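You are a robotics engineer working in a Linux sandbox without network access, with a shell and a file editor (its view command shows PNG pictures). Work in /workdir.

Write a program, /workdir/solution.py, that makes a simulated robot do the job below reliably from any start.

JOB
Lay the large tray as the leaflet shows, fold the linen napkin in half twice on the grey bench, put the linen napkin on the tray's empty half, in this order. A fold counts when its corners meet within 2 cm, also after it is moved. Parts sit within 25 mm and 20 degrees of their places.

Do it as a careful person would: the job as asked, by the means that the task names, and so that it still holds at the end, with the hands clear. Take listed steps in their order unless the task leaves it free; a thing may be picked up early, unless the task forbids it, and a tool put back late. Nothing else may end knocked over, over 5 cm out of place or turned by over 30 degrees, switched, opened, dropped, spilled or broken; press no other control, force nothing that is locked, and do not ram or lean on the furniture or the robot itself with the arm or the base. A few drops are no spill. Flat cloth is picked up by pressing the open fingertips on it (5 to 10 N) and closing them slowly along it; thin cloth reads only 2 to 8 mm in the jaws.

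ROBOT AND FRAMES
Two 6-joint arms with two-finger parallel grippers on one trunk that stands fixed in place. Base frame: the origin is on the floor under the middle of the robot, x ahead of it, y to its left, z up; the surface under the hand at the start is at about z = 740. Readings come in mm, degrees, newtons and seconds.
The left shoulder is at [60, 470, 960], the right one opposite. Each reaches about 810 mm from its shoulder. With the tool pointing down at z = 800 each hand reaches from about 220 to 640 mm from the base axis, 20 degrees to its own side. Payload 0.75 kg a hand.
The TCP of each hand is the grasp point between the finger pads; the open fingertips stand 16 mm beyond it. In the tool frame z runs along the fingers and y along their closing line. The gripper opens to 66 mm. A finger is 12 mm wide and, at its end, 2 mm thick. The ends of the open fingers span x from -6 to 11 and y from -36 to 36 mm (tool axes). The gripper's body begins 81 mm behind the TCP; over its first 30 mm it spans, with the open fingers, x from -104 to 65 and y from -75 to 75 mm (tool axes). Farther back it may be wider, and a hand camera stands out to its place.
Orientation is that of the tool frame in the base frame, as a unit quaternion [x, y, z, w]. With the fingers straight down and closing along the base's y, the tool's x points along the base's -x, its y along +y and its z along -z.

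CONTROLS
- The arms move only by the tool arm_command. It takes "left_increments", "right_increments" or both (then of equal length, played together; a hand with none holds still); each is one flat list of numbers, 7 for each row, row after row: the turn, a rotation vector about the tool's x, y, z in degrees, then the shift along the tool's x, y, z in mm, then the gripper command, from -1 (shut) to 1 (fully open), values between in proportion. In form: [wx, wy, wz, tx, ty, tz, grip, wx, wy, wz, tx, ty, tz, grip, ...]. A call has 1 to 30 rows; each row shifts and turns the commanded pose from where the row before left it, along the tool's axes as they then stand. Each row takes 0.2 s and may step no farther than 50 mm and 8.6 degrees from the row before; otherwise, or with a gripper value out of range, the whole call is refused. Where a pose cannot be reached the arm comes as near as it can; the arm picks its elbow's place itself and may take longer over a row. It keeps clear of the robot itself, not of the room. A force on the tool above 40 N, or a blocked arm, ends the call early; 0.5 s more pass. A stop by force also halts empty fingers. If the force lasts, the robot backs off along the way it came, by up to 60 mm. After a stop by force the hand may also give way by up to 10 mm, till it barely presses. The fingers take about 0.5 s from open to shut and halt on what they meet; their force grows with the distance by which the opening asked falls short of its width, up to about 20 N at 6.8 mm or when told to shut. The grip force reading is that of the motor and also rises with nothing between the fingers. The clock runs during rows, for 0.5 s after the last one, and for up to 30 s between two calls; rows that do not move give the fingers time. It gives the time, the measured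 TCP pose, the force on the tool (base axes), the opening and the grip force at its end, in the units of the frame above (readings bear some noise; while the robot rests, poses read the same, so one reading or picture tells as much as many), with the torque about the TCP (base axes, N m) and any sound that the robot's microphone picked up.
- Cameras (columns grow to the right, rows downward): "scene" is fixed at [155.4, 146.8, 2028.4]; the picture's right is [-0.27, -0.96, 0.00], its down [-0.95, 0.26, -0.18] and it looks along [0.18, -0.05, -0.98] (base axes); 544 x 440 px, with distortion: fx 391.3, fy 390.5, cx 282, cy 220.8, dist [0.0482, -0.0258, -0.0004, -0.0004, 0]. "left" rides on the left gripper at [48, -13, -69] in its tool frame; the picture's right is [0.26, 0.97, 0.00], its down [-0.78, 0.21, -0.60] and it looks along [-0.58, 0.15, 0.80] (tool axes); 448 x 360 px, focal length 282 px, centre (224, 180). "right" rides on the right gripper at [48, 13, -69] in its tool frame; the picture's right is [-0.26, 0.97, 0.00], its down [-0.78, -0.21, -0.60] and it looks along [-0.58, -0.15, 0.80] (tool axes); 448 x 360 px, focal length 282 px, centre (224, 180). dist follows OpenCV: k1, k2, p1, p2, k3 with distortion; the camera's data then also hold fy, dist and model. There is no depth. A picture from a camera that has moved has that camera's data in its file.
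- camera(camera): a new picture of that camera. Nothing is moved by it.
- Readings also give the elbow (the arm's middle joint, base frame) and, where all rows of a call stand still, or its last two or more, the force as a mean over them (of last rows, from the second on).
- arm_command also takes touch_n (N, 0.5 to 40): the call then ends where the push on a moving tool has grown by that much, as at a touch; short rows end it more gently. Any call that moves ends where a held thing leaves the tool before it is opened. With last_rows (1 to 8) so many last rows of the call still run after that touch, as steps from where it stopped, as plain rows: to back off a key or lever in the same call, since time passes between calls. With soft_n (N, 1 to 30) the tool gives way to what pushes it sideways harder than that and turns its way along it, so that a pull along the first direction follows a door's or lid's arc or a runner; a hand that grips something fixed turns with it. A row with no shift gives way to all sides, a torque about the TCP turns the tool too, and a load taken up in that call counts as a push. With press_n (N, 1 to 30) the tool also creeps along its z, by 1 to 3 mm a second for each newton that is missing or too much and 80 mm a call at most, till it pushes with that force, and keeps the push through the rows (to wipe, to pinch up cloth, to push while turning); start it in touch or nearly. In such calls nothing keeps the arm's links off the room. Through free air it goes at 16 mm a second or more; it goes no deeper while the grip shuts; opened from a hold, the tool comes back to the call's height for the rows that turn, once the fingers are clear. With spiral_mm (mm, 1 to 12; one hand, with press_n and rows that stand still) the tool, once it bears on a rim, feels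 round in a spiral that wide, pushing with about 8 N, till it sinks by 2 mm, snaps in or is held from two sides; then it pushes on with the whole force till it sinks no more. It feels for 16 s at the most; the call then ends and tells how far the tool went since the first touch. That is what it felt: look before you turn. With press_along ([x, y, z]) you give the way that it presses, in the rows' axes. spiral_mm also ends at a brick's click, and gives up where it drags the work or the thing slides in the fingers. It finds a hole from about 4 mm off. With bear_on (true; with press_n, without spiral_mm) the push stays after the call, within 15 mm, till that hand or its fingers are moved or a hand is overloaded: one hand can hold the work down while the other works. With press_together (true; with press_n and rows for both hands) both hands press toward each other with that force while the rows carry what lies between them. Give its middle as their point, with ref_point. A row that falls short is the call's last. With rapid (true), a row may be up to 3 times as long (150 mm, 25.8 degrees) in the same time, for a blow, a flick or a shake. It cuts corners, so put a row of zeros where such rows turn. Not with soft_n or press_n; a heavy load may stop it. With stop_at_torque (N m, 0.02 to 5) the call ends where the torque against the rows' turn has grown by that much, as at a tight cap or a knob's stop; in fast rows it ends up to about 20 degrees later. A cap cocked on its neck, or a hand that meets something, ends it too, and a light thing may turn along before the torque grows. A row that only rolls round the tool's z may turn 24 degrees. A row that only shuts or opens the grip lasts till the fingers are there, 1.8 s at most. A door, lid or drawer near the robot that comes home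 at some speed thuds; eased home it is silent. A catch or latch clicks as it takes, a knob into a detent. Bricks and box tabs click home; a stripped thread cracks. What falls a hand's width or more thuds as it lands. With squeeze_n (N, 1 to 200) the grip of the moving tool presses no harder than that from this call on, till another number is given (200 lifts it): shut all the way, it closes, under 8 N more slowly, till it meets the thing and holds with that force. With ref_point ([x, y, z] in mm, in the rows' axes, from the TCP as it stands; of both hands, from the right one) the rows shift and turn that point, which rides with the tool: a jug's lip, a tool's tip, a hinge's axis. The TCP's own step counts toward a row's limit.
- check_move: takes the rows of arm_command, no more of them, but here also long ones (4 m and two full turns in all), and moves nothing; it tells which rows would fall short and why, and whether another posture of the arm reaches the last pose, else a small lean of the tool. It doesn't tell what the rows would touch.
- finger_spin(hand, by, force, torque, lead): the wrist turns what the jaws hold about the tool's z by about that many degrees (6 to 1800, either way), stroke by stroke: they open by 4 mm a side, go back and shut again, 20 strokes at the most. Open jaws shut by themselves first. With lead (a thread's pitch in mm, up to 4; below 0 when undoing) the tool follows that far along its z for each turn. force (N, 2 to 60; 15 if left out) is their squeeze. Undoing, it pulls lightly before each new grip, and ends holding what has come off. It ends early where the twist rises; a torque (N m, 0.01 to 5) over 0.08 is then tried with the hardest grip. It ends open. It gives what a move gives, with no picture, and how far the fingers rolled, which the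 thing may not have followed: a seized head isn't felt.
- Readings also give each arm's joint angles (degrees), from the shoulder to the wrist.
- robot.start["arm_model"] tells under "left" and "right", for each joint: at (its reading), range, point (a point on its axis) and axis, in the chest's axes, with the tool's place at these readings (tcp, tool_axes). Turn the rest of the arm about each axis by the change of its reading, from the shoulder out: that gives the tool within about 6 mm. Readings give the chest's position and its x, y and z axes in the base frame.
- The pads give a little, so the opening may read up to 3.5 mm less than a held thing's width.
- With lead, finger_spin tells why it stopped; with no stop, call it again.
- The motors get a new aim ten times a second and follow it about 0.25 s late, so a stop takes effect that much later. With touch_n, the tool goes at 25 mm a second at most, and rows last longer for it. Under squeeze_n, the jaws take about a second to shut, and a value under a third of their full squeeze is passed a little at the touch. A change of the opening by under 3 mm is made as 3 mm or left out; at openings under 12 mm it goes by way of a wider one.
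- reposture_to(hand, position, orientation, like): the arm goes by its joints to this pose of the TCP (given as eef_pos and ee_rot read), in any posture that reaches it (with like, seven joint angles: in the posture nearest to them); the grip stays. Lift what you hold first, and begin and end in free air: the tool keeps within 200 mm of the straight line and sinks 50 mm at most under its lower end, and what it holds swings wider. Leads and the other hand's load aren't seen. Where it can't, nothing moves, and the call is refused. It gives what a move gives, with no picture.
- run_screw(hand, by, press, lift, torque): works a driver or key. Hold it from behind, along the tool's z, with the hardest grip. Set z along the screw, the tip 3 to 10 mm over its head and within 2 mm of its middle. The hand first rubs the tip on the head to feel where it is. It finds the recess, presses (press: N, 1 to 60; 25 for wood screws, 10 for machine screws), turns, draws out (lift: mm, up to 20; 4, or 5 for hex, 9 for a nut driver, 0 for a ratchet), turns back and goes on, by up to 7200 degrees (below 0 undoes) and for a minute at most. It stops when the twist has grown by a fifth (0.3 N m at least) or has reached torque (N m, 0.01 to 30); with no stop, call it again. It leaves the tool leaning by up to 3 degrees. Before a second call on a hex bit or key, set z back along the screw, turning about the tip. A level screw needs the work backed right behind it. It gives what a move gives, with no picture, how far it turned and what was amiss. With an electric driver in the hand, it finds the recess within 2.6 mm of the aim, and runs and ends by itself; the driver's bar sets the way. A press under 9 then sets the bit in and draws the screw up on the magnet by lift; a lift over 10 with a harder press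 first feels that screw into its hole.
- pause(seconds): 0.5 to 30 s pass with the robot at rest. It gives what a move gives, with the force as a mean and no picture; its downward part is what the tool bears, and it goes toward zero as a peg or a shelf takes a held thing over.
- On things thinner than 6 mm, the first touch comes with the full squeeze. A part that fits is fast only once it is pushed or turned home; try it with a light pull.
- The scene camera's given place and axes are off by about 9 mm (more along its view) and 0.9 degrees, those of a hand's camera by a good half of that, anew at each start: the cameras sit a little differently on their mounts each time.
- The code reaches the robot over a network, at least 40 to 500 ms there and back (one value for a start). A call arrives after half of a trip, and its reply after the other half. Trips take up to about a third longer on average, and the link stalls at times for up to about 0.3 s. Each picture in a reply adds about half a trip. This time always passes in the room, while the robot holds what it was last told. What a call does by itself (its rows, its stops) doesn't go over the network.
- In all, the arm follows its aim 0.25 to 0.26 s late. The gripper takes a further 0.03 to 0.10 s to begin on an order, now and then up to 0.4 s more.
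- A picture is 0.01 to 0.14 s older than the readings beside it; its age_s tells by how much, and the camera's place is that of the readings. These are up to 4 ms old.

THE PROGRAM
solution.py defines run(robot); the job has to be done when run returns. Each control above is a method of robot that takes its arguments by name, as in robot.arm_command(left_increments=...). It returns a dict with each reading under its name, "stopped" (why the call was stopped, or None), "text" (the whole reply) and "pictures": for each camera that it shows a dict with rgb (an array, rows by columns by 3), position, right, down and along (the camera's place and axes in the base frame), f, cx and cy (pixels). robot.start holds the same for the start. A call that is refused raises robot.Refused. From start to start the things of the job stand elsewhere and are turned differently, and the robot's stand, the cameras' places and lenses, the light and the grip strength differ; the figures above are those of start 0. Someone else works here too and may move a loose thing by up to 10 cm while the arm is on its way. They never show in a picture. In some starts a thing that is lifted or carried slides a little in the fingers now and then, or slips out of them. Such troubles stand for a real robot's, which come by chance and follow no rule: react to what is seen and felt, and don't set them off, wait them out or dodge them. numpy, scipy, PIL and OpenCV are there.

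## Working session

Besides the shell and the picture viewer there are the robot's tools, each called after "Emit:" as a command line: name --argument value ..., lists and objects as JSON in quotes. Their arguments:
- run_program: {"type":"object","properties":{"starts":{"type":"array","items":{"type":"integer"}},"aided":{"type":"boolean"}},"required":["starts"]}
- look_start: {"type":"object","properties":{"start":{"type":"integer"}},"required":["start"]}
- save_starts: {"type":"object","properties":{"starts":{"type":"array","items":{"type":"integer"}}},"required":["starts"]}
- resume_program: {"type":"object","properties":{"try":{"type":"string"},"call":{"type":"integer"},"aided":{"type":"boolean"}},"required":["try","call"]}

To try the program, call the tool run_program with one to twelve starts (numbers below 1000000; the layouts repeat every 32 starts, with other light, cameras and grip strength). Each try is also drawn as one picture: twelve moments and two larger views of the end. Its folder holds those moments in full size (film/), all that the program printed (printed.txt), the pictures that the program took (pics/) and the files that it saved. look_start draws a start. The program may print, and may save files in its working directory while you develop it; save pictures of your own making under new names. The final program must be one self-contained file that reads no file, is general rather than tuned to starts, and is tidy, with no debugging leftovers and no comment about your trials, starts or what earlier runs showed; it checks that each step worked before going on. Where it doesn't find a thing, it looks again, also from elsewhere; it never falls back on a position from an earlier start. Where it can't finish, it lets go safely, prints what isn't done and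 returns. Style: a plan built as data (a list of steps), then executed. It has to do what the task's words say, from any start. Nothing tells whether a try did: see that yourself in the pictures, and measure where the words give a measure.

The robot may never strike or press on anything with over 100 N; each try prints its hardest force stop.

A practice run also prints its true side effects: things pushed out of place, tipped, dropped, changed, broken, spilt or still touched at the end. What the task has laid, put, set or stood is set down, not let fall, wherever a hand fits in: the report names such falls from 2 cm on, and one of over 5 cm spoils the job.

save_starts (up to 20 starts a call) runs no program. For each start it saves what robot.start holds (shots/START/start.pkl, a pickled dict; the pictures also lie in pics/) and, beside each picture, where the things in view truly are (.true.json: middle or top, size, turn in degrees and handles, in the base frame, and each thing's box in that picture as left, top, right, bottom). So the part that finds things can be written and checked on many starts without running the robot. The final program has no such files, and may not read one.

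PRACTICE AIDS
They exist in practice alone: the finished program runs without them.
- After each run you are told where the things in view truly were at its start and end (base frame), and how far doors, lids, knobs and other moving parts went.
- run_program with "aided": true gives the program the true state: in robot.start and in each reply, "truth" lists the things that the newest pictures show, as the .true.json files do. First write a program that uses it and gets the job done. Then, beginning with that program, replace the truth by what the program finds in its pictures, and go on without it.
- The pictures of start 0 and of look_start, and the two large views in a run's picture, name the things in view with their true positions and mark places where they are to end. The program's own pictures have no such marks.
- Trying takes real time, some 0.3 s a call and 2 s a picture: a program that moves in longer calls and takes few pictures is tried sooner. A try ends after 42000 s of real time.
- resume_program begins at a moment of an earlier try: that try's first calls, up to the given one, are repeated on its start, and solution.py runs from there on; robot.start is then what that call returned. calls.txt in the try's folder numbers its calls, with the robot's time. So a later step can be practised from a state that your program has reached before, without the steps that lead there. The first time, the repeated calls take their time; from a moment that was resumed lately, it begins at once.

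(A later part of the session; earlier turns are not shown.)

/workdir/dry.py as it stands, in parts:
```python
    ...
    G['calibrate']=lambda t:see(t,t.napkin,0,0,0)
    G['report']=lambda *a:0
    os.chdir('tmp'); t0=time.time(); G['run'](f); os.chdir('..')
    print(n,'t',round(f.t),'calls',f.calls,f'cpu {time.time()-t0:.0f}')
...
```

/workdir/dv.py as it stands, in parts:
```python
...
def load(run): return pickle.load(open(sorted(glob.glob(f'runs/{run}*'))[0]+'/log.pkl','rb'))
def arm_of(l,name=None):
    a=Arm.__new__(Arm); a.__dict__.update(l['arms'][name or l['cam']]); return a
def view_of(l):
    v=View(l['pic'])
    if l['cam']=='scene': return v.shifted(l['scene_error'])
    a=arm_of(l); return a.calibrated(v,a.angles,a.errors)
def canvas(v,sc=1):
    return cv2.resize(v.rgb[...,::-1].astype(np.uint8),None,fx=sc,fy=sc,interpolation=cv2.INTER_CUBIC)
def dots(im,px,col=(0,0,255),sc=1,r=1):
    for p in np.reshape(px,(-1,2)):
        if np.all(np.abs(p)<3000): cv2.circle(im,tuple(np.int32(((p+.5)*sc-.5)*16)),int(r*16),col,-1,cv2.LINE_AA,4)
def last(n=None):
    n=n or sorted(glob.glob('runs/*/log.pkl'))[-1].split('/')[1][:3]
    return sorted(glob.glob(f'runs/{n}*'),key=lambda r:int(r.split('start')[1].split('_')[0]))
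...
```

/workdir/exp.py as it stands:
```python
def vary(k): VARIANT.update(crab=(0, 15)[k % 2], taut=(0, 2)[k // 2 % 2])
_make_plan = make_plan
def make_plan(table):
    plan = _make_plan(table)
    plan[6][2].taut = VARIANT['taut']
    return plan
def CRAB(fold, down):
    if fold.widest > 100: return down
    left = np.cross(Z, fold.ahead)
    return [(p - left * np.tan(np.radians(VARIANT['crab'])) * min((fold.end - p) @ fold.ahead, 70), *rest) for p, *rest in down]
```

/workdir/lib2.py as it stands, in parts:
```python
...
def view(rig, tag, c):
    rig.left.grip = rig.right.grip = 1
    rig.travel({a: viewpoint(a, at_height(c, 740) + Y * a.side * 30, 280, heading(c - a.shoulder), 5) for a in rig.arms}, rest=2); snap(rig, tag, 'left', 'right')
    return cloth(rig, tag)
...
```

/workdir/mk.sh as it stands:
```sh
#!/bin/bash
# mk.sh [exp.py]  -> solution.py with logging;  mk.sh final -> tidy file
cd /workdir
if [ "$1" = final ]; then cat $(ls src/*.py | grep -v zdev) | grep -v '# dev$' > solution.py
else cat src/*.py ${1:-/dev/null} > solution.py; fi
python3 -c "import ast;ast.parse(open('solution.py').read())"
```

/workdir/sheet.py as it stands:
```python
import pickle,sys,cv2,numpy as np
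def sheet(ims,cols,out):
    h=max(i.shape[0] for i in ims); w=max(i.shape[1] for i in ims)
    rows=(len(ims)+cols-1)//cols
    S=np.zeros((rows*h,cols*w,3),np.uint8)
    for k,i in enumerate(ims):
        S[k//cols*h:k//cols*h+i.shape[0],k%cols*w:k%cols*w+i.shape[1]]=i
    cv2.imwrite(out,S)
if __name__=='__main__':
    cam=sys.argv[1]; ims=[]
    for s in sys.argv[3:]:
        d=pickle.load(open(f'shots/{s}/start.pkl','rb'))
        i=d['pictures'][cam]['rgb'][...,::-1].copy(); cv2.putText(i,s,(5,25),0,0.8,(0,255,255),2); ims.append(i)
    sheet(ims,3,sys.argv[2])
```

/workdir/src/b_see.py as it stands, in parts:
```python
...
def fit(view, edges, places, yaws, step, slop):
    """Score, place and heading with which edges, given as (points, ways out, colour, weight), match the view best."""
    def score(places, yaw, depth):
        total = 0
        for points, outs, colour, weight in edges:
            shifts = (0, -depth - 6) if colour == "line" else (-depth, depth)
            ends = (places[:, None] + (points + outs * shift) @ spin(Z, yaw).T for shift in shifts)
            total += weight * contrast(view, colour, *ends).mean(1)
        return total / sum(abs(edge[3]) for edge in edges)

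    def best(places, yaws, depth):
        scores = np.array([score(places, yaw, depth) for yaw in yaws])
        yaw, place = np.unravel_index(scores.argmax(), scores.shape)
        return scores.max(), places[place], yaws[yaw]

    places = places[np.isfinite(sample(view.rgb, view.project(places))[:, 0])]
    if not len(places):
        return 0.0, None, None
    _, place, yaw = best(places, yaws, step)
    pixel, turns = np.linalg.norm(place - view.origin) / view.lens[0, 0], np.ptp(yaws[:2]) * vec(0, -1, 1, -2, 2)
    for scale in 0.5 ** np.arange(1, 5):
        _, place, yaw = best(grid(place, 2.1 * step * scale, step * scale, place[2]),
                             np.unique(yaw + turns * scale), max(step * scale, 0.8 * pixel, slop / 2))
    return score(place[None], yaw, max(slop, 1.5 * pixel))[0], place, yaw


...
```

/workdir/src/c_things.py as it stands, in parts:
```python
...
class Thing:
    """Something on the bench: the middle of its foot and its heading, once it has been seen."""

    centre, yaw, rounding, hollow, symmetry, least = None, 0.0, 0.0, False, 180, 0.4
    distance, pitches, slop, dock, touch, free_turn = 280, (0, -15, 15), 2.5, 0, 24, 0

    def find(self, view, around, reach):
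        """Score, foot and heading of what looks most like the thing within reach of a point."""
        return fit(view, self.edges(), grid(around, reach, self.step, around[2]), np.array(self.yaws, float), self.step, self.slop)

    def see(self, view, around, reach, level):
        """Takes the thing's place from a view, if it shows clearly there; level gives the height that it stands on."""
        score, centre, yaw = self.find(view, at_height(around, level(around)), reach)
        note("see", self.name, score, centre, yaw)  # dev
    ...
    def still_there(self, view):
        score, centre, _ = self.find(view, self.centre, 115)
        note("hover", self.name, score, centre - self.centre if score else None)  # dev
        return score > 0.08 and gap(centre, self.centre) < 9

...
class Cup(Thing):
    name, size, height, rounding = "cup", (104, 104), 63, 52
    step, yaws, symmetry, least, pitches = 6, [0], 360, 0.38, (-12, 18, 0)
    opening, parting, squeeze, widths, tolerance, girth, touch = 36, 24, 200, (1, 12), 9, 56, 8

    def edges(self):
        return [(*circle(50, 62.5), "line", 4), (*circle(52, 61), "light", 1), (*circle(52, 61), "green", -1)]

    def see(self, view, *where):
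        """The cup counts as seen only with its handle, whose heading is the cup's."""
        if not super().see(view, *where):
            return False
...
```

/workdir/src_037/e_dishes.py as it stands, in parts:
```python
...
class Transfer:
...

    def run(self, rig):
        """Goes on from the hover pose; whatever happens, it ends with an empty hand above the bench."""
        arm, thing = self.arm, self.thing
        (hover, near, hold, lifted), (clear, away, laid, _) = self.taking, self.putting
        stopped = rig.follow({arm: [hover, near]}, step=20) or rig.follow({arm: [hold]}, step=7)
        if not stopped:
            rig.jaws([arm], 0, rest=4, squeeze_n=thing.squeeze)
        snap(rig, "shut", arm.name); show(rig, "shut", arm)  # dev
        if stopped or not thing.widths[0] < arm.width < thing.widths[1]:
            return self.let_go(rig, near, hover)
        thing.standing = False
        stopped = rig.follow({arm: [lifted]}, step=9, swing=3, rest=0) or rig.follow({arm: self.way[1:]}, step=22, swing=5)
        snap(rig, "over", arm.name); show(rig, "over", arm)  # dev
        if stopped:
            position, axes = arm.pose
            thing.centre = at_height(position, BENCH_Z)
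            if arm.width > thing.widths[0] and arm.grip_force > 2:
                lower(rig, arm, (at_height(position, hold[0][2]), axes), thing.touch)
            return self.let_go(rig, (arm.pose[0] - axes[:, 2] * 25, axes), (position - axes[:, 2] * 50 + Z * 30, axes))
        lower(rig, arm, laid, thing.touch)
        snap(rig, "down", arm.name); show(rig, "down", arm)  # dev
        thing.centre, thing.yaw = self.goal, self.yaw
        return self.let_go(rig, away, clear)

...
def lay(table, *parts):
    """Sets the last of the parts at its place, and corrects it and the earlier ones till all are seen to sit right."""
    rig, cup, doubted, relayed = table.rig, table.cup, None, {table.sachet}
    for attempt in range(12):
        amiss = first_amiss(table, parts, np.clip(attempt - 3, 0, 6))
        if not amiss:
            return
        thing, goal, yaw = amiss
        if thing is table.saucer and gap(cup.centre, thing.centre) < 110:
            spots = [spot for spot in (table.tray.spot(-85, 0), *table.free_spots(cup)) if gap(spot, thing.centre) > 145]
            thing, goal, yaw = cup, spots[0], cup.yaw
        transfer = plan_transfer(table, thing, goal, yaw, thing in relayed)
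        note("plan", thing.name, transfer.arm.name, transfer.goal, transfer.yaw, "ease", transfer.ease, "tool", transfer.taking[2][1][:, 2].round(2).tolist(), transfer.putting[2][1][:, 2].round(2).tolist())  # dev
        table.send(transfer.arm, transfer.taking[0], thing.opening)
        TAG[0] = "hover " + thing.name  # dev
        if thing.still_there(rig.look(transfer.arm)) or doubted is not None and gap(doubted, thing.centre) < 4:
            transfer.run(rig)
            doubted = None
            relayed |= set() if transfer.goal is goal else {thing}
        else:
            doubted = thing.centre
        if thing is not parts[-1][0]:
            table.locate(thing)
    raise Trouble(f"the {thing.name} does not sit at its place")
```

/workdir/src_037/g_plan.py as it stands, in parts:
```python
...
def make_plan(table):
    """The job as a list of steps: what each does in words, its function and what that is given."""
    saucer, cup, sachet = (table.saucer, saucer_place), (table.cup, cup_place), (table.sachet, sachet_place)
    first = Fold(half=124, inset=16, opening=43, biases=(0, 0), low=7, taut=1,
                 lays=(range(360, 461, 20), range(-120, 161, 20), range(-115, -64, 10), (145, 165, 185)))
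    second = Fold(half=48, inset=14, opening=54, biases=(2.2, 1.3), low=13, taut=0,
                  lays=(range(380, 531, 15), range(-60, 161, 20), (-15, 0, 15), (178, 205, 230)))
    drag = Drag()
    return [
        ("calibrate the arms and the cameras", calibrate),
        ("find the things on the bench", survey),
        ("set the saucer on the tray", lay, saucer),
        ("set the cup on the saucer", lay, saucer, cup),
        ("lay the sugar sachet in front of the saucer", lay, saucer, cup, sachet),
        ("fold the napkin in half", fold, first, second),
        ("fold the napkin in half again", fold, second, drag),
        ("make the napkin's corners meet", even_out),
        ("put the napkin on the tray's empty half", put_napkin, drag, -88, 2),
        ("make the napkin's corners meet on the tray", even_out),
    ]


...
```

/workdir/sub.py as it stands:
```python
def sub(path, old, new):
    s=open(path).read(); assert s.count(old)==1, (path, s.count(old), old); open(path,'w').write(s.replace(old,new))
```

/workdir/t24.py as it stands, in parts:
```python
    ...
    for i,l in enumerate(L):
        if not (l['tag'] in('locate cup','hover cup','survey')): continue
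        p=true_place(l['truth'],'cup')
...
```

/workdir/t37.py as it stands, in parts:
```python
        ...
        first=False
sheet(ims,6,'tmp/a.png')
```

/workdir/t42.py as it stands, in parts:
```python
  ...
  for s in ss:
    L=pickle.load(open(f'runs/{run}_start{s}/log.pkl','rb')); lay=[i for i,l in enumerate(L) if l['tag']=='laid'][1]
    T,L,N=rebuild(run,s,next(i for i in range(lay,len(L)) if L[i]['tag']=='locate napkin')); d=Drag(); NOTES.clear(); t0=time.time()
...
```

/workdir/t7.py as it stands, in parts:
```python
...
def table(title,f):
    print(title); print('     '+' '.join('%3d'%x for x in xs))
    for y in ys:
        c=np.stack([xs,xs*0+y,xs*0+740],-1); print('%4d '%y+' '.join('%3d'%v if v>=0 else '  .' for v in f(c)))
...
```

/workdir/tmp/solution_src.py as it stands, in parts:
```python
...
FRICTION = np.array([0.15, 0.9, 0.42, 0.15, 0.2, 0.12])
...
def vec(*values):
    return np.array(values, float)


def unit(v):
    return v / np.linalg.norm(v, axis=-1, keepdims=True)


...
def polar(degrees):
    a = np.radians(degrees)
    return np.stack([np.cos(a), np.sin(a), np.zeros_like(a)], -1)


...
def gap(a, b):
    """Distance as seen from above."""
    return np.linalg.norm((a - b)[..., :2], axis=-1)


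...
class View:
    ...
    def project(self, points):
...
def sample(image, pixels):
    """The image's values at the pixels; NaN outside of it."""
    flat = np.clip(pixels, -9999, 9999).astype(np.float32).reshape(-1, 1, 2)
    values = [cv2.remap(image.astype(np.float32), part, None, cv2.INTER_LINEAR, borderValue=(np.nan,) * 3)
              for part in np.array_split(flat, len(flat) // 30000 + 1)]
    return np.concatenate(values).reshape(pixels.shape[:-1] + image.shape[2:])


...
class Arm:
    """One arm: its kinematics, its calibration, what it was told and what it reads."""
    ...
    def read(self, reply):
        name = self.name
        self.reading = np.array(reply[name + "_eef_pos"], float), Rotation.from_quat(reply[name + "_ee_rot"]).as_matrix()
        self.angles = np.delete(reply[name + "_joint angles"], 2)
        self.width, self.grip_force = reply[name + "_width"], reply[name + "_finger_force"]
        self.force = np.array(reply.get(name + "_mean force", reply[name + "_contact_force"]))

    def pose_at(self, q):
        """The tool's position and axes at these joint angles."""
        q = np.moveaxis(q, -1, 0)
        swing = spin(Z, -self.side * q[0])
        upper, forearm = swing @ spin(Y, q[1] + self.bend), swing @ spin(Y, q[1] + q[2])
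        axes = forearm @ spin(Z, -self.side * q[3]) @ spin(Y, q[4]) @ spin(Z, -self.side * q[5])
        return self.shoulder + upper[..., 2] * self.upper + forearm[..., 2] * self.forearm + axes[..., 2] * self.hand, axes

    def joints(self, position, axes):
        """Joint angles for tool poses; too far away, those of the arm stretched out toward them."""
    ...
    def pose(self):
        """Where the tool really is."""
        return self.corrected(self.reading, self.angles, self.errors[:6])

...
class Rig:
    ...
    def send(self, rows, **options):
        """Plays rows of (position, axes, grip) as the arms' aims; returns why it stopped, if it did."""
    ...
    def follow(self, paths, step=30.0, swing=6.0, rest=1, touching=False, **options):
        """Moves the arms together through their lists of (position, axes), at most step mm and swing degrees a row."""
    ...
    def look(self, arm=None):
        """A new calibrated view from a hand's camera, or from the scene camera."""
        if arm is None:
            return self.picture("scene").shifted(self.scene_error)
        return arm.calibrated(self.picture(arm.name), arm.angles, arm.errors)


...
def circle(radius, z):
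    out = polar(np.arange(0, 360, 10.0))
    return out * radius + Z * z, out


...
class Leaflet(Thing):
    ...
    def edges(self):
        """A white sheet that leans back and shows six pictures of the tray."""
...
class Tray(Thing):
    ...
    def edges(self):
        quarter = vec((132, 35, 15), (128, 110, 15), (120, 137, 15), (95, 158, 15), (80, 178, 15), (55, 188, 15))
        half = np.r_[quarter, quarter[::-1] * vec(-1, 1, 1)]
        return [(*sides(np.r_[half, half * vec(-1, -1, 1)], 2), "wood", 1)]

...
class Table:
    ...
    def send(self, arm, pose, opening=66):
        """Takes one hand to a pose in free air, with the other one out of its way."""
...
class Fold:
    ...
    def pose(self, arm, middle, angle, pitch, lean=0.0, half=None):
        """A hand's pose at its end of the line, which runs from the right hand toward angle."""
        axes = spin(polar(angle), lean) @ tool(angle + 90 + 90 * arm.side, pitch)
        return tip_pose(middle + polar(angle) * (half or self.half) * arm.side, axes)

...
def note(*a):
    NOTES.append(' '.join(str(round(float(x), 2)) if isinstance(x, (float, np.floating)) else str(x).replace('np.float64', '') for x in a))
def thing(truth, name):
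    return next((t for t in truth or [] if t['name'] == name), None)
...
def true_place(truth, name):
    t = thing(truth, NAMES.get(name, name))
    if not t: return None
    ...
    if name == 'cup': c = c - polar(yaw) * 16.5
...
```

```bash
cd /workdir && for d in runs/033*; do echo "${d#*start} $(grep -h '^TRIAL [0-9]' $d/notes.txt | cut -c7-150) $(grep -h 'plan fold' $d/notes.txt | head -1 | cut -c10-90)"; done; cat > t46.py <<'E'
# fold-1 pinch: how far each half was drawn in, for each hand
from dv import *
import re
def nums(s): return [float(x) for x in re.findall(r'-?\d+\.?\d*',s)]
for run in sys.argv[1:]:
  for r in last(run):
    try: L=pickle.load(open(r+'/log.pkl','rb')); N=open(r+'/notes.txt').read().split('\n')
    except Exception: continue
    p=next((i for i,l in enumerate(L) if l['tag']=='pinch'),None)
    if p is None: continue
    plan=nums(next(l for l in N if l.startswith('plan fold'))); ang=plan[3]; eang=plan[7]
    own=lambda i:thing(L[i]['truth'],'linen napkin')
    b=A(next(own(i) for i in range(p-1,0,-1) if own(i))['own_corners']); t=own(p) or own(p+1); c=A(t['own_corners'])
    n=polar(ang-90); u=polar(ang); m=b.mean(0); out=[]
    pin=[l for l in N if l.startswith('REL pinch')][:2]
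    for side,l,pitch in zip((1,-1),pin,(plan[8],plan[11])):
        mine=(b-m)@u*side>0; far=(b-m)@n>0; v=nums(l)
        out.append(f"p{pitch:3.0f} far {((b-c)@n)[mine&far][0]:3.0f} near {((c-b)@n)[mine&~far][0]:3.0f} sh {v[2]:4.1f},{v[3]:4.1f} lv {v[0]:4.1f},{v[1]:4.1f} w {v[6]}")
    print(run,f"{r.split('start')[1]:>3}",' | '.join(out),'top',t['top_z']-740)
E
python3 t46.py 032 034 035 036 037
```

```text
0 52 pitch [(12.0), (-4.0)] drawn [[36, 25], [28, 29]] top 18.0 w [1.9, 1.9] [1.9, 1.9] False  [398.4 -48.5 740. ] 92.31 to [ 400. -120.  740.] 165.0 [ 12. -30.  10.] [ -4. -3
1 56 pitch [(12.0), (-4.0)] drawn [[35, 32], [39, 29]] top 12.0 w [2.0, 1.8] [2.0, 1.8] False  [451.3 -48.8 740. ] 92.11 to [ 400. -120.  740.] 165.0 [ 12. -30.  10.] [ -4. -3
11 48 pitch [(-4.0), (12.0)] drawn [[27, 27], [25, 26]] top 15.0 w [1.5, 1.5] [1.5, 1.5] False  [383.4  14.2 740. ] 93.12 to [440.  20. 740.] 15.0 [ -4.  30. -30.] [12. 30. 30.
15 52 pitch [(-4.0), (12.0)] drawn [[29, 27], [27, 34]] top 11.0 w [1.5, 1.7] [1.5, 1.7] False  [447.9  51.9 740. ] 92.4 to [400.   0. 740.] 5.0 [ -4.  30. -30.] [12. 30. 20.] 
2 56 pitch [(-4.0), (12.0)] drawn [[38, 30], [31, 38]] top 20.0 w [1.6, 1.6] [1.6, 1.6] False  [447.8  49.4 740. ] 91.79 to [440.  20. 740.] 15.0 [ -4.  30. -30.] [12. 30. 30.
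3 56 pitch [(8.0), (24.0)] drawn [[38, 28], [28, 34]] top 22.0 w [1.7, 1.7] [1.7, 1.7] False  [341.7 233.7 740. ] 88.88 to [400.  80. 740.] 5.0 [  8.  20. -20.] [24. 30. 20.]
34 52 pitch [(-4.0), (12.0)] drawn [[24, 29], [30, 33]] top 12.0 w [1.6, 2.0] [1.6, 2.0] False  [447.8  48.7 740. ] 91.67 to [440.  20. 740.] 15.0 [ -4.  30. -30.] [12. 30. 30.
4 52 pitch [(16.0), (-4.0)] drawn [[32, 22], [28, 27]] top 21.0 w [1.7, 1.7] [1.7, 1.7] False  [482.3 -99.8 740. ] 92.98 to [ 400. -120.  740.] 165.0 [ 16. -30.  20.] [ -4. -3
43 48 pitch [(-4.0), (12.0)] drawn [[25, 25], [25, 24]] top 14.0 w [1.7, 1.7] [1.7, 1.7] False  [384.9  14.6 740. ] 93.27 to [440.  20. 740.] 15.0 [ -4.  30. -30.] [12. 30. 30.
5 56 pitch [(-4.0), (12.0)] drawn [[39, 28], [24, 30]] top 14.0 w [1.8, 6.6] [1.8, 1.8] False  [400.4  -2.7 740. ] 91.59 to [420.  40. 740.] 15.0 [ -4.  30. -20.] [12. 30. 30.
7 44 pitch [(16.0), (-4.0)] drawn [[22, 32], [25, 32]] top 14.0 w [1.6, 1.8] [1.6, 1.6] False  [ 444.4 -152.2  740. ] 92.11 to [ 400. -120.  740.] 175.0 [ 16. -30.  10.] [ -4.
9 52 pitch [(-4.0), (12.0)] drawn [[23, 30], [25, 33]] top 19.0 w [1.5, 1.9] [1.5, 1.9] False  [448.7  43.  740. ] 95.33 to [440.  20. 740.] 15.0 [ -4.  30. -30.] [12. 30. 30.
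032   0 p 12 far  20 near  22 sh -0.0, 0.7 lv  0.2, 0.1 w 1.6 | p -4 far  21 near  27 sh  0.1, 2.2 lv  0.1, 0.1 w 1.6 top 12.0
032   1 p 12 far  17 near  19 sh  0.2, 0.9 lv -0.1,-0.0 w 4.9 | p -4 far  21 near  29 sh  0.7, 0.1 lv  0.2, 0.3 w 1.7 top 9.0
032   2 p -4 far  25 near  20 sh -0.6,-0.9 lv  0.0, 0.3 w 1.6 | p 12 far  24 near  17 sh -0.5,-1.5 lv -0.2,-0.4 w 1.6 top 11.0
032   3 p  8 far  19 near  25 sh  1.1, 2.1 lv  0.1, 0.2 w 1.7 | p 24 far  32 near  20 sh -0.3,-0.8 lv -0.1,-0.1 w 1.7 top 17.0
032   4 p 16 far  22 near  21 sh  1.3, 0.0 lv -0.0, 0.0 w 1.7 | p -4 far  25 near  30 sh -0.6, 1.4 lv -0.1, 0.3 w 1.7 top 12.0
032   5 p -4 far  22 near  21 sh -0.0,-0.2 lv  0.1, 0.1 w 1.8 | p 12 far  20 near  23 sh  0.3, 1.5 lv  0.1, 0.2 w 1.5 top 12.0
032   7 p 16 far  20 near  22 sh  0.8, 1.5 lv  0.1, 0.0 w 0.0 | p -4 far  27 near  27 sh  0.9, 0.3 lv  0.0, 0.3 w 1.8 top 11.0
032   9 p -4 far  27 near  23 sh  0.8,-0.4 lv -0.0, 0.1 w 1.5 | p 12 far  21 near  20 sh  0.7, 0.6 lv  0.1,-0.0 w 1.5 top 14.0
032  11 p -4 far  27 near  22 sh -1.2, 0.1 lv  0.1, 0.1 w 1.5 | p 12 far  24 near  20 sh -0.3,-0.3 lv -0.2,-0.2 w 0.0 top 10.0
032  15 p -4 far  25 near  22 sh -0.1,-0.1 lv  0.1, 0.1 w 1.7 | p 12 far  22 near  20 sh  1.0, 0.5 lv  0.1, 0.0 w 1.7 top 14.0
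032  34 p -4 far  28 near  22 sh  0.9, 0.6 lv  0.2, 0.0 w 1.6 | p 12 far  22 near  20 sh -0.3,-0.5 lv  0.1,-0.1 w 1.6 top 13.0
032  43 p -4 far  28 near  27 sh  1.3, 0.9 lv  0.2, 0.2 w 1.7 | p 12 far  21 near  24 sh -0.1, 0.1 lv  0.1, 0.2 w 1.7 top 12.0
034   0 p 12 far  34 near  32 sh  0.5, 0.2 lv  0.2,-0.2 w 1.9 | p  0 far  27 near  25 sh -0.4, 1.3 lv -0.1, 0.1 w 1.6 top 13.0
034   1 p 12 far  29 near  23 sh  0.8,-0.1 lv -0.0,-0.0 w 3.2 | p  0 far  26 near  20 sh  0.0,-0.4 lv -0.0,-0.2 w 5.5 top 13.0
034   2 p -4 far  23 near  29 sh  0.8, 3.4 lv -0.1, 0.1 w 1.6 | p 12 far  24 near  34 sh  1.5, 1.6 lv -0.0, 0.1 w 1.6 top 16.0
034   3 p  8 far  23 near  27 sh -0.2, 0.1 lv  0.0, 0.0 w 1.7 | p 24 far  22 near  33 sh -0.1, 2.7 lv -0.1, 0.0 w 1.7 top 14.0
034   4 p 16 far  31 near  27 sh  1.4, 0.1 lv -0.1,-0.1 w 1.7 | p  0 far  30 near  26 sh  0.4, 0.5 lv  0.1, 0.2 w 1.7 top 15.0
034   5 p -4 far  23 near  25 sh  1.0, 1.1 lv  0.1, 0.3 w 1.5 | p 12 far  23 near  32 sh  0.9, 2.3 lv -0.2,-0.4 w 1.8 top 17.0
034   7 p 16 far  29 near  24 sh  0.9,-1.8 lv  0.1,-0.2 w 1.8 | p -4 far  33 near  37 sh  1.0,-1.7 lv -0.1,-0.2 w 1.8 top 13.0
034   9 p  0 far  22 near  31 sh  0.3, 2.1 lv  0.1, 0.2 w 1.5 | p 12 far  18 near  28 sh  1.8, 1.9 lv  0.1, 0.1 w 7.2 top 16.0
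034  11 p -4 far  27 near  27 sh  0.4,-0.3 lv  0.2, 0.2 w 1.5 | p 12 far  23 near  25 sh  0.2,-0.3 lv  0.1,-0.1 w 1.5 top 17.0
034  15 p  0 far  23 near  28 sh  0.6, 1.3 lv  0.2,-0.1 w 1.5 | p 12 far  23 near  31 sh  0.9, 1.1 lv  0.2, 0.1 w 1.7 top 17.0
034  34 p -4 far  26 near  26 sh  1.1,-0.4 lv  0.1,-0.0 w 1.6 | p 12 far  22 near  31 sh  0.2, 0.9 lv -0.1, 0.2 w 1.6 top 17.0
034  43 p -4 far  23 near  26 sh  0.9, 1.3 lv -0.0, 0.2 w 1.7 | p 12 far  30 near  18 sh  0.7,-3.3 lv -0.0,-0.3 w 1.7 top 12.0
035   0 p 12 far  19 near  25 sh  1.2, 2.6 lv  0.0, 0.4 w 1.6 | p  0 far  21 near  22 sh  0.8, 1.5 lv  0.1,-0.1 w 1.6 top 14.0
035   1 p 12 far  27 near  17 sh  0.1, 0.1 lv  0.0, 0.0 w 2.7 | p -4 far  18 near  27 sh -0.7,-0.7 lv -0.3, 0.1 w 1.7 top 13.0
035   2 p -4 far  26 near  18 sh  1.4, 1.1 lv -0.0,-0.1 w 1.6 | p 12 far  19 near  27 sh  0.8, 0.4 lv  0.1,-0.2 w 1.6 top 12.0
035   3 p  8 far  23 near  18 sh -0.2,-0.0 lv  0.2, 0.2 w 2.6 | p 20 far  21 near  18 sh  0.7,-0.7 lv  0.2, 0.2 w 2.3 top 22.0
035   5 p -4 far  22 near  18 sh  1.1,-0.2 lv  0.1, 0.1 w 1.5 | p 12 far  18 near  25 sh -0.0, 0.8 lv -0.1, 0.2 w 1.5 top 22.0
035   6 p 12 far  16 near  26 sh -0.1, 4.0 lv -0.0, 0.2 w 0.0 | p -4 far  24 near  23 sh  1.7, 1.4 lv  0.1, 0.4 w 1.6 top 6.0
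035   7 p 16 far  16 near  21 sh  1.9, 2.1 lv  0.0, 0.2 w 1.9 | p -4 far  20 near  19 sh -0.2,-0.2 lv  0.0, 0.1 w 3.4 top 13.0
035   9 p -4 far  22 near  29 sh  0.6, 1.2 lv  0.1,-0.1 w 1.5 | p 12 far  19 near  22 sh  0.8, 1.3 lv -0.1, 0.0 w 1.9 top 14.0
035  11 p -4 far  21 near  23 sh -0.6,-0.3 lv  0.2, 0.3 w 1.5 | p 12 far  16 near  22 sh  0.8, 1.4 lv -0.0,-0.1 w 0.0 top 12.0
035  12 p 12 far  21 near  20 sh  0.6, 0.9 lv  0.2, 0.3 w 1.8 | p -4 far  18 near  23 sh -0.1, 0.4 lv  0.1, 0.1 w 1.8 top 23.0
035  15 p  0 far  22 near  21 sh  0.6, 0.3 lv  0.2, 0.2 w 1.7 | p 12 far  21 near  21 sh  0.8, 0.1 lv -0.1,-0.1 w 1.7 top 13.0
035  43 p -4 far  24 near  28 sh  0.5,-0.3 lv  0.1, 0.1 w 1.7 | p 12 far  21 near  23 sh  0.3,-0.9 lv  0.0,-0.0 w 1.7 top 12.0
036  96 p -4 far  23 near  28 sh  0.5, 0.9 lv  0.1, 0.1 w 1.4 | p 12 far  22 near  21 sh  0.5, 0.6 lv -0.5,-0.5 w 0.0 top 9.0
036  97 p -4 far  31 near  25 sh -0.5, 0.2 lv -0.1,-0.0 w 1.6 | p 12 far  23 near  21 sh  0.5, 0.6 lv  0.1, 0.1 w 4.8 top 12.0
036  98 p -4 far  23 near  25 sh -0.1, 0.4 lv -0.1,-0.1 w 1.6 | p 12 far  22 near  22 sh  1.6, 0.9 lv  0.2,-0.1 w 1.7 top 12.0
036 100 p 16 far  25 near  28 sh  0.3,-0.3 lv -0.1,-0.3 w 0.0 | p -4 far  31 near  23 sh  0.5, 1.6 lv -0.1,-0.2 w 1.6 top 7.0
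036 103 p 16 far  32 near  26 sh -0.7, 0.4 lv  0.1, 0.1 w 1.7 | p -4 far  21 near  40 sh  1.1, 1.2 lv  0.2,-0.1 w 1.7 top 14.0
036 104 p -4 far  22 near  31 sh  1.7, 3.2 lv  0.1,-0.1 w 1.8 | p 12 far  20 near  21 sh  0.8, 0.1 lv  0.2,-0.0 w 1.8 top 12.0
036 105 p -4 far  18 near  24 sh -0.4, 1.6 lv -0.1, 0.3 w 3.5 | p 12 far  21 near  21 sh  0.9, 1.7 lv  0.1, 0.0 w 3.5 top 12.0
036 106 p -4 far  29 near  30 sh -0.1,-0.1 lv -0.1, 0.0 w 1.5 | p 12 far  22 near  29 sh  1.5, 1.4 lv  0.2, 0.1 w 1.8 top 14.0
036 109 p 12 far  22 near  20 sh  1.9, 0.1 lv -0.0,-0.0 w 0.0 | p  0 far  20 near  24 sh  0.3, 2.1 lv  0.1, 0.4 w 1.4 top 8.0
036 110 p -4 far  23 near  27 sh  0.2,-0.3 lv  0.0,-0.3 w 1.7 | p 12 far  31 near  21 sh -0.3,-0.4 lv  0.2, 0.0 w 1.7 top 11.0
036 111 p -4 far  24 near  28 sh  0.5, 0.3 lv  0.1,-0.0 w 1.6 | p 12 far  26 near  23 sh  0.8, 0.3 lv  0.2,-0.0 w 1.6 top 13.0
037 128 p -4 far  19 near  26 sh  1.2, 2.1 lv  0.0, 0.1 w 1.6 | p 12 far  21 near  25 sh  1.4, 2.3 lv  0.1,-0.0 w 1.4 top 11.0
037 132 p 16 far  22 near  24 sh  0.4, 0.2 lv  0.0, 0.2 w 1.6 | p -4 far  29 near  24 sh -0.4,-0.3 lv -0.1,-0.2 w 1.6 top 12.0
037 133 p -4 far  23 near  24 sh  1.0, 0.9 lv  0.1, 0.3 w 1.7 | p 12 far  20 near  20 sh  0.0, 0.1 lv -0.3,-0.2 w 4.3 top 13.0
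037 134 p 12 far  19 near  28 sh  1.2, 1.2 lv  0.1, 0.0 w 1.6 | p  0 far  23 near  21 sh  1.2, 0.9 lv -0.0,-0.3 w 1.6 top 11.0
037 135 p 16 far  27 near  28 sh -0.6, 0.9 lv -0.0, 0.1 w 0.0 | p -4 far  30 near  25 sh -0.1, 1.3 lv -0.0, 0.0 w 1.3 top 11.0
037 136 p -4 far  19 near  22 sh -0.6, 1.8 lv  0.2, 0.2 w 5.3 | p 12 far  22 near  23 sh -0.4, 0.4 lv  0.1,-0.0 w 1.7 top 11.0
037 139 p -4 far  20 near  28 sh  1.0, 0.0 lv  0.2,-0.0 w 1.8 | p 12 far  25 near  30 sh  0.9, 0.1 lv  0.0, 0.0 w 1.5 top 13.0
037 140 p 12 far  23 near  24 sh  0.8,-1.1 lv  0.1,-0.0 w 1.8 | p  0 far  19 near  25 sh  1.3, 2.5 lv  0.2, 0.3 w 3.4 top 11.0
037 142 p -4 far  22 near  26 sh  1.0, 0.4 lv  0.0, 0.2 w 0.0 | p 12 far  28 near  21 sh  0.3,-0.3 lv  0.2,-0.1 w 0.0 top 4.0
037 143 p -4 far  19 near  29 sh  0.1, 3.0 lv -0.1, 0.3 w 1.8 | p 12 far  20 near  22 sh  0.4, 0.2 lv -0.1,-0.1 w 1.8 top 16.0
```

```bash
cd /workdir && python3 - <<'E'
from sub import sub
sub('src/e_dishes.py', '''    def run(self, rig):
        """Goes on from the hover pose; whatever happens, it ends with an empty hand above the bench."""
        arm, thing = self.arm, self.thing
        (hover, near, hold, lifted), (clear, away, laid, _) = self.taking, self.putting
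        stopped = rig.follow({arm: [hover, near]}, step=20) or rig.follow({arm: [hold]}, step=7)
        if not stopped:
''', '''    def approach(self, table, sure):
        """Brings the hand up to the thing for a last look, and draws back unless that still stands where it was seen."""
        rig, arm, thing = table.rig, self.arm, self.thing
        table.send(arm, self.taking[0], thing.opening)
        rig.follow({arm: self.taking[:thing.last_look + 1]}, step=20, rest=2)
        TAG[0] = "hover " + thing.name  # dev
        there = thing.still_there(rig.look(arm)) or sure
        if not there:
            rig.follow({arm: self.taking[:1]}, step=20)
        return there

    def run(self, rig):
        """Goes on from the approach; whatever happens, it ends with an empty hand above the bench."""
        arm, thing = self.arm, self.thing
        (hover, near, hold, lifted), (clear, away, laid, _) = self.taking, self.putting
        stopped = rig.follow({arm: [near]}, step=20) or rig.follow({arm: [hold]}, step=7) or np.linalg.norm(arm.pose[0] - hold[0]) > 15
        note("arrived", thing.name, arm.pose[0] - hold[0])  # dev
        if not stopped:
''')
sub('src/e_dishes.py', '''        table.send(transfer.arm, transfer.taking[0], thing.opening)
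        TAG[0] = "hover " + thing.name  # dev
        if thing.still_there(rig.look(transfer.arm)) or doubted is not None and gap(doubted, thing.centre) < 4:
''', '''        if transfer.approach(table, doubted is not None and gap(doubted, thing.centre) < 4):
''')
sub('src/c_things.py', "    distance, pitches, slop, dock, touch, free_turn = 280, (0, -15, 15), 2.5, 0, 24, 0\n", "    distance, pitches, slop, dock, touch, free_turn, last_look = 280, (0, -15, 15), 2.5, 0, 24, 0, 0\n")
sub('src/c_things.py', "    step, yaws, symmetry, least, pitches = 6, [0], 360, 0.38, (-12, 18, 0)\n", "    step, yaws, symmetry, least, pitches, last_look = 6, [0], 360, 0.38, (-12, 18, 0), 1\n")
sub('src/g_plan.py', "opening=43, biases=(0, 0)", "opening=48, biases=(0, 0)")
E
cat > t47.py <<'E'
# would the cup be recognised from the shut pose (closer than 'near')?
from dv import *
for run in sys.argv[1:]:
  for r in last(run):
    L=pickle.load(open(r+'/log.pkl','rb')); out=[]
    for i,l in enumerate(L):
        if l['tag']=='hover cup':
          for k in (i,i+1):
            p=true_place(L[k]['truth'],'cup')
            if not p or L[k]['cam']=='scene': continue
            c=Cup(); sc,cen,_=c.find(view_of(L[k]),p[0],115); out.append(f"{L[k]['tag'][0]}{sc:.2f}/{gap(cen,p[0]):.0f}")
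    print(r.split('start')[1],*out)
E
python3 t47.py 036 037
```

```text
96 h0.52/4 s0.03/88 h0.50/5 s0.04/68 h0.32/2 s0.06/104
97 h0.45/2 s0.06/36 h0.36/1 s0.12/2
98 h0.67/4 s0.13/4 h0.53/5 s0.03/116
99
100 h0.32/9 s0.06/9 h0.42/4 s0.07/3
103 h0.13/89 l0.83/6 h0.11/87 s0.10/36
104 h0.69/4 s0.07/114 h0.36/5 s0.11/2
105 h0.61/5 s0.07/85 h0.54/4 s0.10/39
106 h0.59/3 s0.10/4 h0.36/0 s0.09/4
109 h0.70/2 s0.09/10 h0.45/2 s0.07/1 h0.37/6 s0.06/113
110 h0.59/6 s0.09/24 h0.32/5 s0.06/6
111 h0.71/4 s0.11/45 h0.09/39 s0.05/141
128 h0.53/3 s0.08/135 h0.35/3 s0.04/18
129 h0.36/2 s0.18/6
131 h0.61/1 s0.09/112 h0.71/1 s0.12/2
132 h0.29/9 s0.06/9 h0.38/5 s0.08/3
133 h0.53/4 s0.09/88 h0.37/3 s0.03/18
134 h0.44/4 s0.07/4 h0.40/2 s0.07/1
135 h0.11/96 l0.83/5 h0.13/95 s0.09/133
136 h0.31/4 l0.79/3 h0.66/4 s0.13/3 h0.35/3 s0.15/3
139 h0.40/1 s0.08/2 h0.35/2 s0.07/103
140 h0.37/5 s0.06/3 h0.10/94 s0.04/90 h0.28/3 s0.15/4 h0.52/5 s0.17/5
142 h0.48/5 s0.08/64 h0.38/5 s0.07/39
143 h0.63/3 s0.06/7 h0.17/54 s0.07/102
```

```bash
cd /workdir && cat > t48.py <<'E'
from dv import *
ims=[]
for run,ss in (('036','103 111 96'),('037','135 143 140 128')):
  for s in ss.split():
    L=pickle.load(open(f'runs/{run}_start{s}/log.pkl','rb'))
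    for i,l in enumerate(L):
        if l['tag']=='hover cup' and len(ims)<18:
            p=true_place(l['truth'],'cup') or true_place(L[i-1]['truth'],'cup'); v=view_of(l); im=canvas(v)
            dots(im,v.project(p[0]+circle(50,62.5)[0]),r=2)
            # where the rim would be from 43 mm nearer
            a=arm_of(l); d=a.pose[1][:,2]; d=unit(d*vec(1,1,0))*min(np.hypot(*d[:2]),0.62)-Z*max(-d[2],0.79)
            dots(im,v.project(p[0]+circle(50,62.5)[0]-d*43),col=(0,255,0),r=2)
            im=cv2.resize(cv2.rotate(im,cv2.ROTATE_180),None,fx=.66,fy=.66,interpolation=cv2.INTER_AREA); cv2.putText(im,f'{s}:{i}',(4,14),0,0.45,(0,255,255),1); ims.append(im)
sheet(ims,6,'tmp/a.png')
E
python3 t48.py
```

```text
(no output)
```

View /workdir/tmp/a.png

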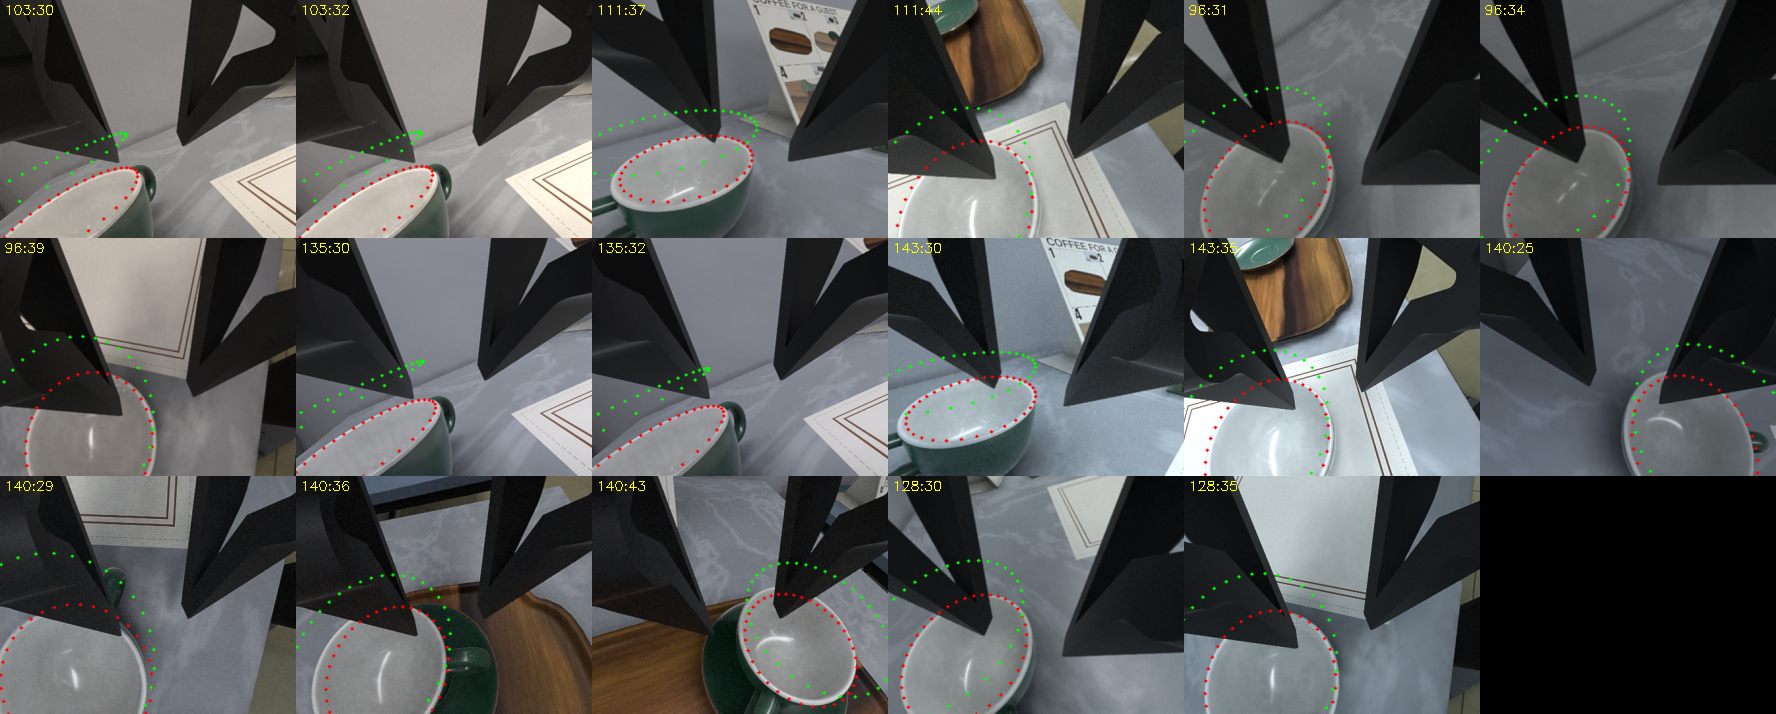

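```bash
cd /workdir && python3 - <<'E'
from sub import sub
sub('src/b_see.py', "    places = places[np.isfinite(sample(view.rgb, view.project(places))[:, 0])]\n", "    places = places[np.isfinite(sample(view.rgb, view.project(places[:, None] + edges[0][0][::4]))[..., 0]).any(1)]\n")
E
python3 t47.py 036 037 | sed 's/ s[0-9./]*//g'
```

```text
96 h0.52/4 h0.50/5 h0.32/2
97 h0.45/2 h0.36/1
98 h0.67/4 h0.53/5
99
100 h0.32/9 h0.42/4
103 h0.43/8 l0.83/6 h0.43/9
104 h0.69/4 h0.36/5
105 h0.61/5 h0.54/4
106 h0.59/3 h0.36/0
109 h0.70/2 h0.45/2 h0.37/6
110 h0.59/6 h0.32/5
111 h0.71/4 h0.12/45
128 h0.53/3 h0.35/3
129 h0.36/2
131 h0.61/1 h0.71/1
132 h0.29/9 h0.38/5
133 h0.53/4 h0.37/3
134 h0.44/4 h0.40/2
135 h0.46/3 l0.83/5 h0.43/4
136 h0.31/4 l0.79/3 h0.66/4 h0.35/3
139 h0.40/1 h0.35/2
140 h0.37/5 h0.10/94 h0.28/3 h0.52/5
142 h0.48/5 h0.38/5
143 h0.63/3 h0.17/54
```

```bash
cd /workdir && ./mk.sh && python3 dry.py 1 3 2>&1 | grep -E "^[0-9]|TROUBLE|Trace|option taken|STOP|plan" | cut -c1-170
```

```text
1 t 385 calls 148 cpu 14
     plan saucer left [430.   0. 740.] 3.0 ease 10.79 
     plan saucer right [ 479. -503.  748.] 0 ease 9.23 
     plan cup left [430.   0. 740.] 32.0 ease 25.68 
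     plan cup right [ 479. -503.  752.] 180.0 ease 9.52 
     plan sugar sachet right [ 361. -501.  748.] 90.0 ease 4.13 
     plan fold [450. -50. 740.] 92.05 to [ 400. -120.  740.] 165.0 [ 12. -30.  10.] [  0. -30. -20.] ease 9.0 run 145.0 half 124.0
     plan fold [411.9 -75.6 740. ] 75.0 to [470. -60. 740.] 90.0 [36. 30.  0.] [36. 30. 20.] ease 6.82 run 230.0 half 47.0
     plan corner left 45.0 0.0 -90.0 16.0 9.0
     plan corner left 45.0 0.0 -90.0 0.0 9.0
     plan corner left 45.0 0.0 -90.0 16.0 9.0
     plan corner left 45.0 0.0 -90.0 16.0 9.0
     plan corner left 45.0 0.0 -90.0 0.0 9.0
     option taken 7.37 -10.41 0.0
     plan corner right 34.59 0.0 -90.0 16.0 9.0
     plan corner right 34.59 0.0 -90.0 0.0 9.0
     plan corner right 34.59 0.0 -90.0 16.0 9.0
     plan corner right 34.59 0.0 -90.0 16.0 9.0
     plan corner right 34.59 0.0 -90.0 0.0 9.0
3 t 363 calls 140 cpu 7
     plan saucer left [390. -80. 748.] 9.0 ease 10.79 
     plan saucer right [ 429. -253.  748.] 0 ease 6.79 
     plan saucer right [ 429. -253.  748.] 0 ease 6.79 
     plan saucer right [ 429. -253.  748.] 0 ease 6.79 
     plan saucer right [ 429. -253.  748.] 0 ease 6.79 
     plan saucer right [ 429. -253.  748.] 0 ease 6.79 
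     plan saucer right [ 429. -253.  748.] 0 ease 6.79 
     plan saucer right [ 429. -253.  748.] 0 ease 6.79 
     plan saucer right [ 429. -253.  748.] 0 ease 6.79 
     plan saucer right [ 429. -253.  748.] 0 ease 6.79 
     plan saucer right [ 429. -253.  748.] 0 ease 6.79 
     plan saucer right [ 429. -253.  748.] 0 ease 6.79 
     TROUBLE set the saucer on the tray the saucer does not sit at its place
```

```bash
cd /workdir && grep arrived tmp/notes.txt | head -4; cat > t49.py <<'E'
# real arrival errors: pose before the closing call minus the last pose asked for
from dv import *
for run in sys.argv[1:]:
  for r in last(run):
    C=pickle.load(open(r+'/calls.pkl','rb')); out=[]
    for k,c in enumerate(C):
        if c['options'].get('squeeze_n') and c['arms'][c['moved'][0]]['grip']<-0.9:
            a=Arm.__new__(Arm); a.__dict__.update(C[k-1]['arms'][c['moved'][0]])
            q=a.joints(*a.aim)-a.lean*FRICTION
            out.append(f"{np.linalg.norm(a.pose_at(q)[0]-a.reading[0]):.0f}")
    print(r.split('start')[1],*out,end=' | ')
E
python3 t49.py 030 031 036 037
```

```text
arrived saucer [ 5.2  2.7 10.7]
arrived saucer [ 5.1  2.4 14.2]
arrived saucer [ 5.1  2.4 14.2]
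arrived saucer [ 5.1  2.4 14.2]
12 0 1 1 1 3 | 13 2 1 1 0 | 14 0 1 3 1 1 | 15 2 1 1 3 1 1 1 | 32 3 1 5 1 1 1 | 33 2 1 2 2 1 | 34 1 1 1 1 1 | 35 3 0 1 0 2 | 36 1 2 1 1 | 37 1 1 1 1 1 | 38 1 17 4 1 1 2 1 | 39 3 1 2 1 0 | 40 1 1 1 1 | 41 2 1 1 2 1 | 42 1 2 2 2 1 | 43 2 1 1 2 1 | 44 1 1 1 1 | 45 1 2 1 1 | 46 2 2 2 4 1 | 47 2 1 | 65 1 1 2 1 2 1 | 67 1 1 1 1 3 1 | 70 1 1 2 1 | 71 0 2 1 1 | 96 3 1 5 2 2 2 | 97 0 1 2 1 1 | 98 1 1 5 2 1 | 99 | 100 2 5 1 1 | 103 2 2 2 2 | 104 1 1 2 1 | 105 2 1 1 2 1 | 106 2 0 3 1 1 | 109 2 1 2 1 2 3 | 110 1 1 1 1 1 | 111 2 1 1 1 2 1 | 128 3 1 4 1 3 | 129 1 1 28 | 131 2 2 1 1 1 1 | 132 2 1 1 2 | 133 1 1 1 1 1 | 134 1 2 2 1 | 135 2 2 2 2 | 136 2 3 2 1 | 139 0 1 1 2 1 | 140 2 2 2 4 2 1 | 142 1 1 1 1 1 | 143 2 1 2 3 1 | 
```

```bash
cd /workdir && python3 - <<'E'
from sub import sub
sub('src/e_dishes.py', "hold[0]) > 15", "hold[0]) > 11")
sub('dry.py', "    G['report']=lambda *a:0\n", "    G['report']=lambda *a:0; G['FRICTION']=G['FRICTION']*0\n")
E
./mk.sh && python3 dry.py 3 7 2>&1 | grep -E "^[0-9]|TROUBLE|Trace|option taken|STOP|plan fold" | cut -c1-170
```

```text
3 t 394 calls 156 cpu 10
     plan fold [343. 234. 740.] 89.59 to [400.  80. 740.] 5.0 [ -4.  30. -10.] [20. 30. 20.] ease 5.0 run 145.0 half 124.0
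     plan fold [396.  125.8 740. ] 95.0 to [470. 100. 740.] 75.0 [36. 30. 10.] [36. 30. 10.] ease 6.07 run 230.0 half 47.0
     option taken 7.18 -22.25 0.0
7 t 338 calls 128 cpu 11
     plan fold [ 450. -150.  740.] 92.05 to [ 400. -120.  740.] 165.0 [ 16. -30.  10.] [  0. -30. -20.] ease 4.98 run 145.0 half 124.0
     plan fold [411.9 -75.6 740. ] 75.0 to [470. -60. 740.] 90.0 [36. 30.  0.] [36. 30. 20.] ease 9.0 run 230.0 half 47.0
     option taken 7.4 -6.77 0.0
```

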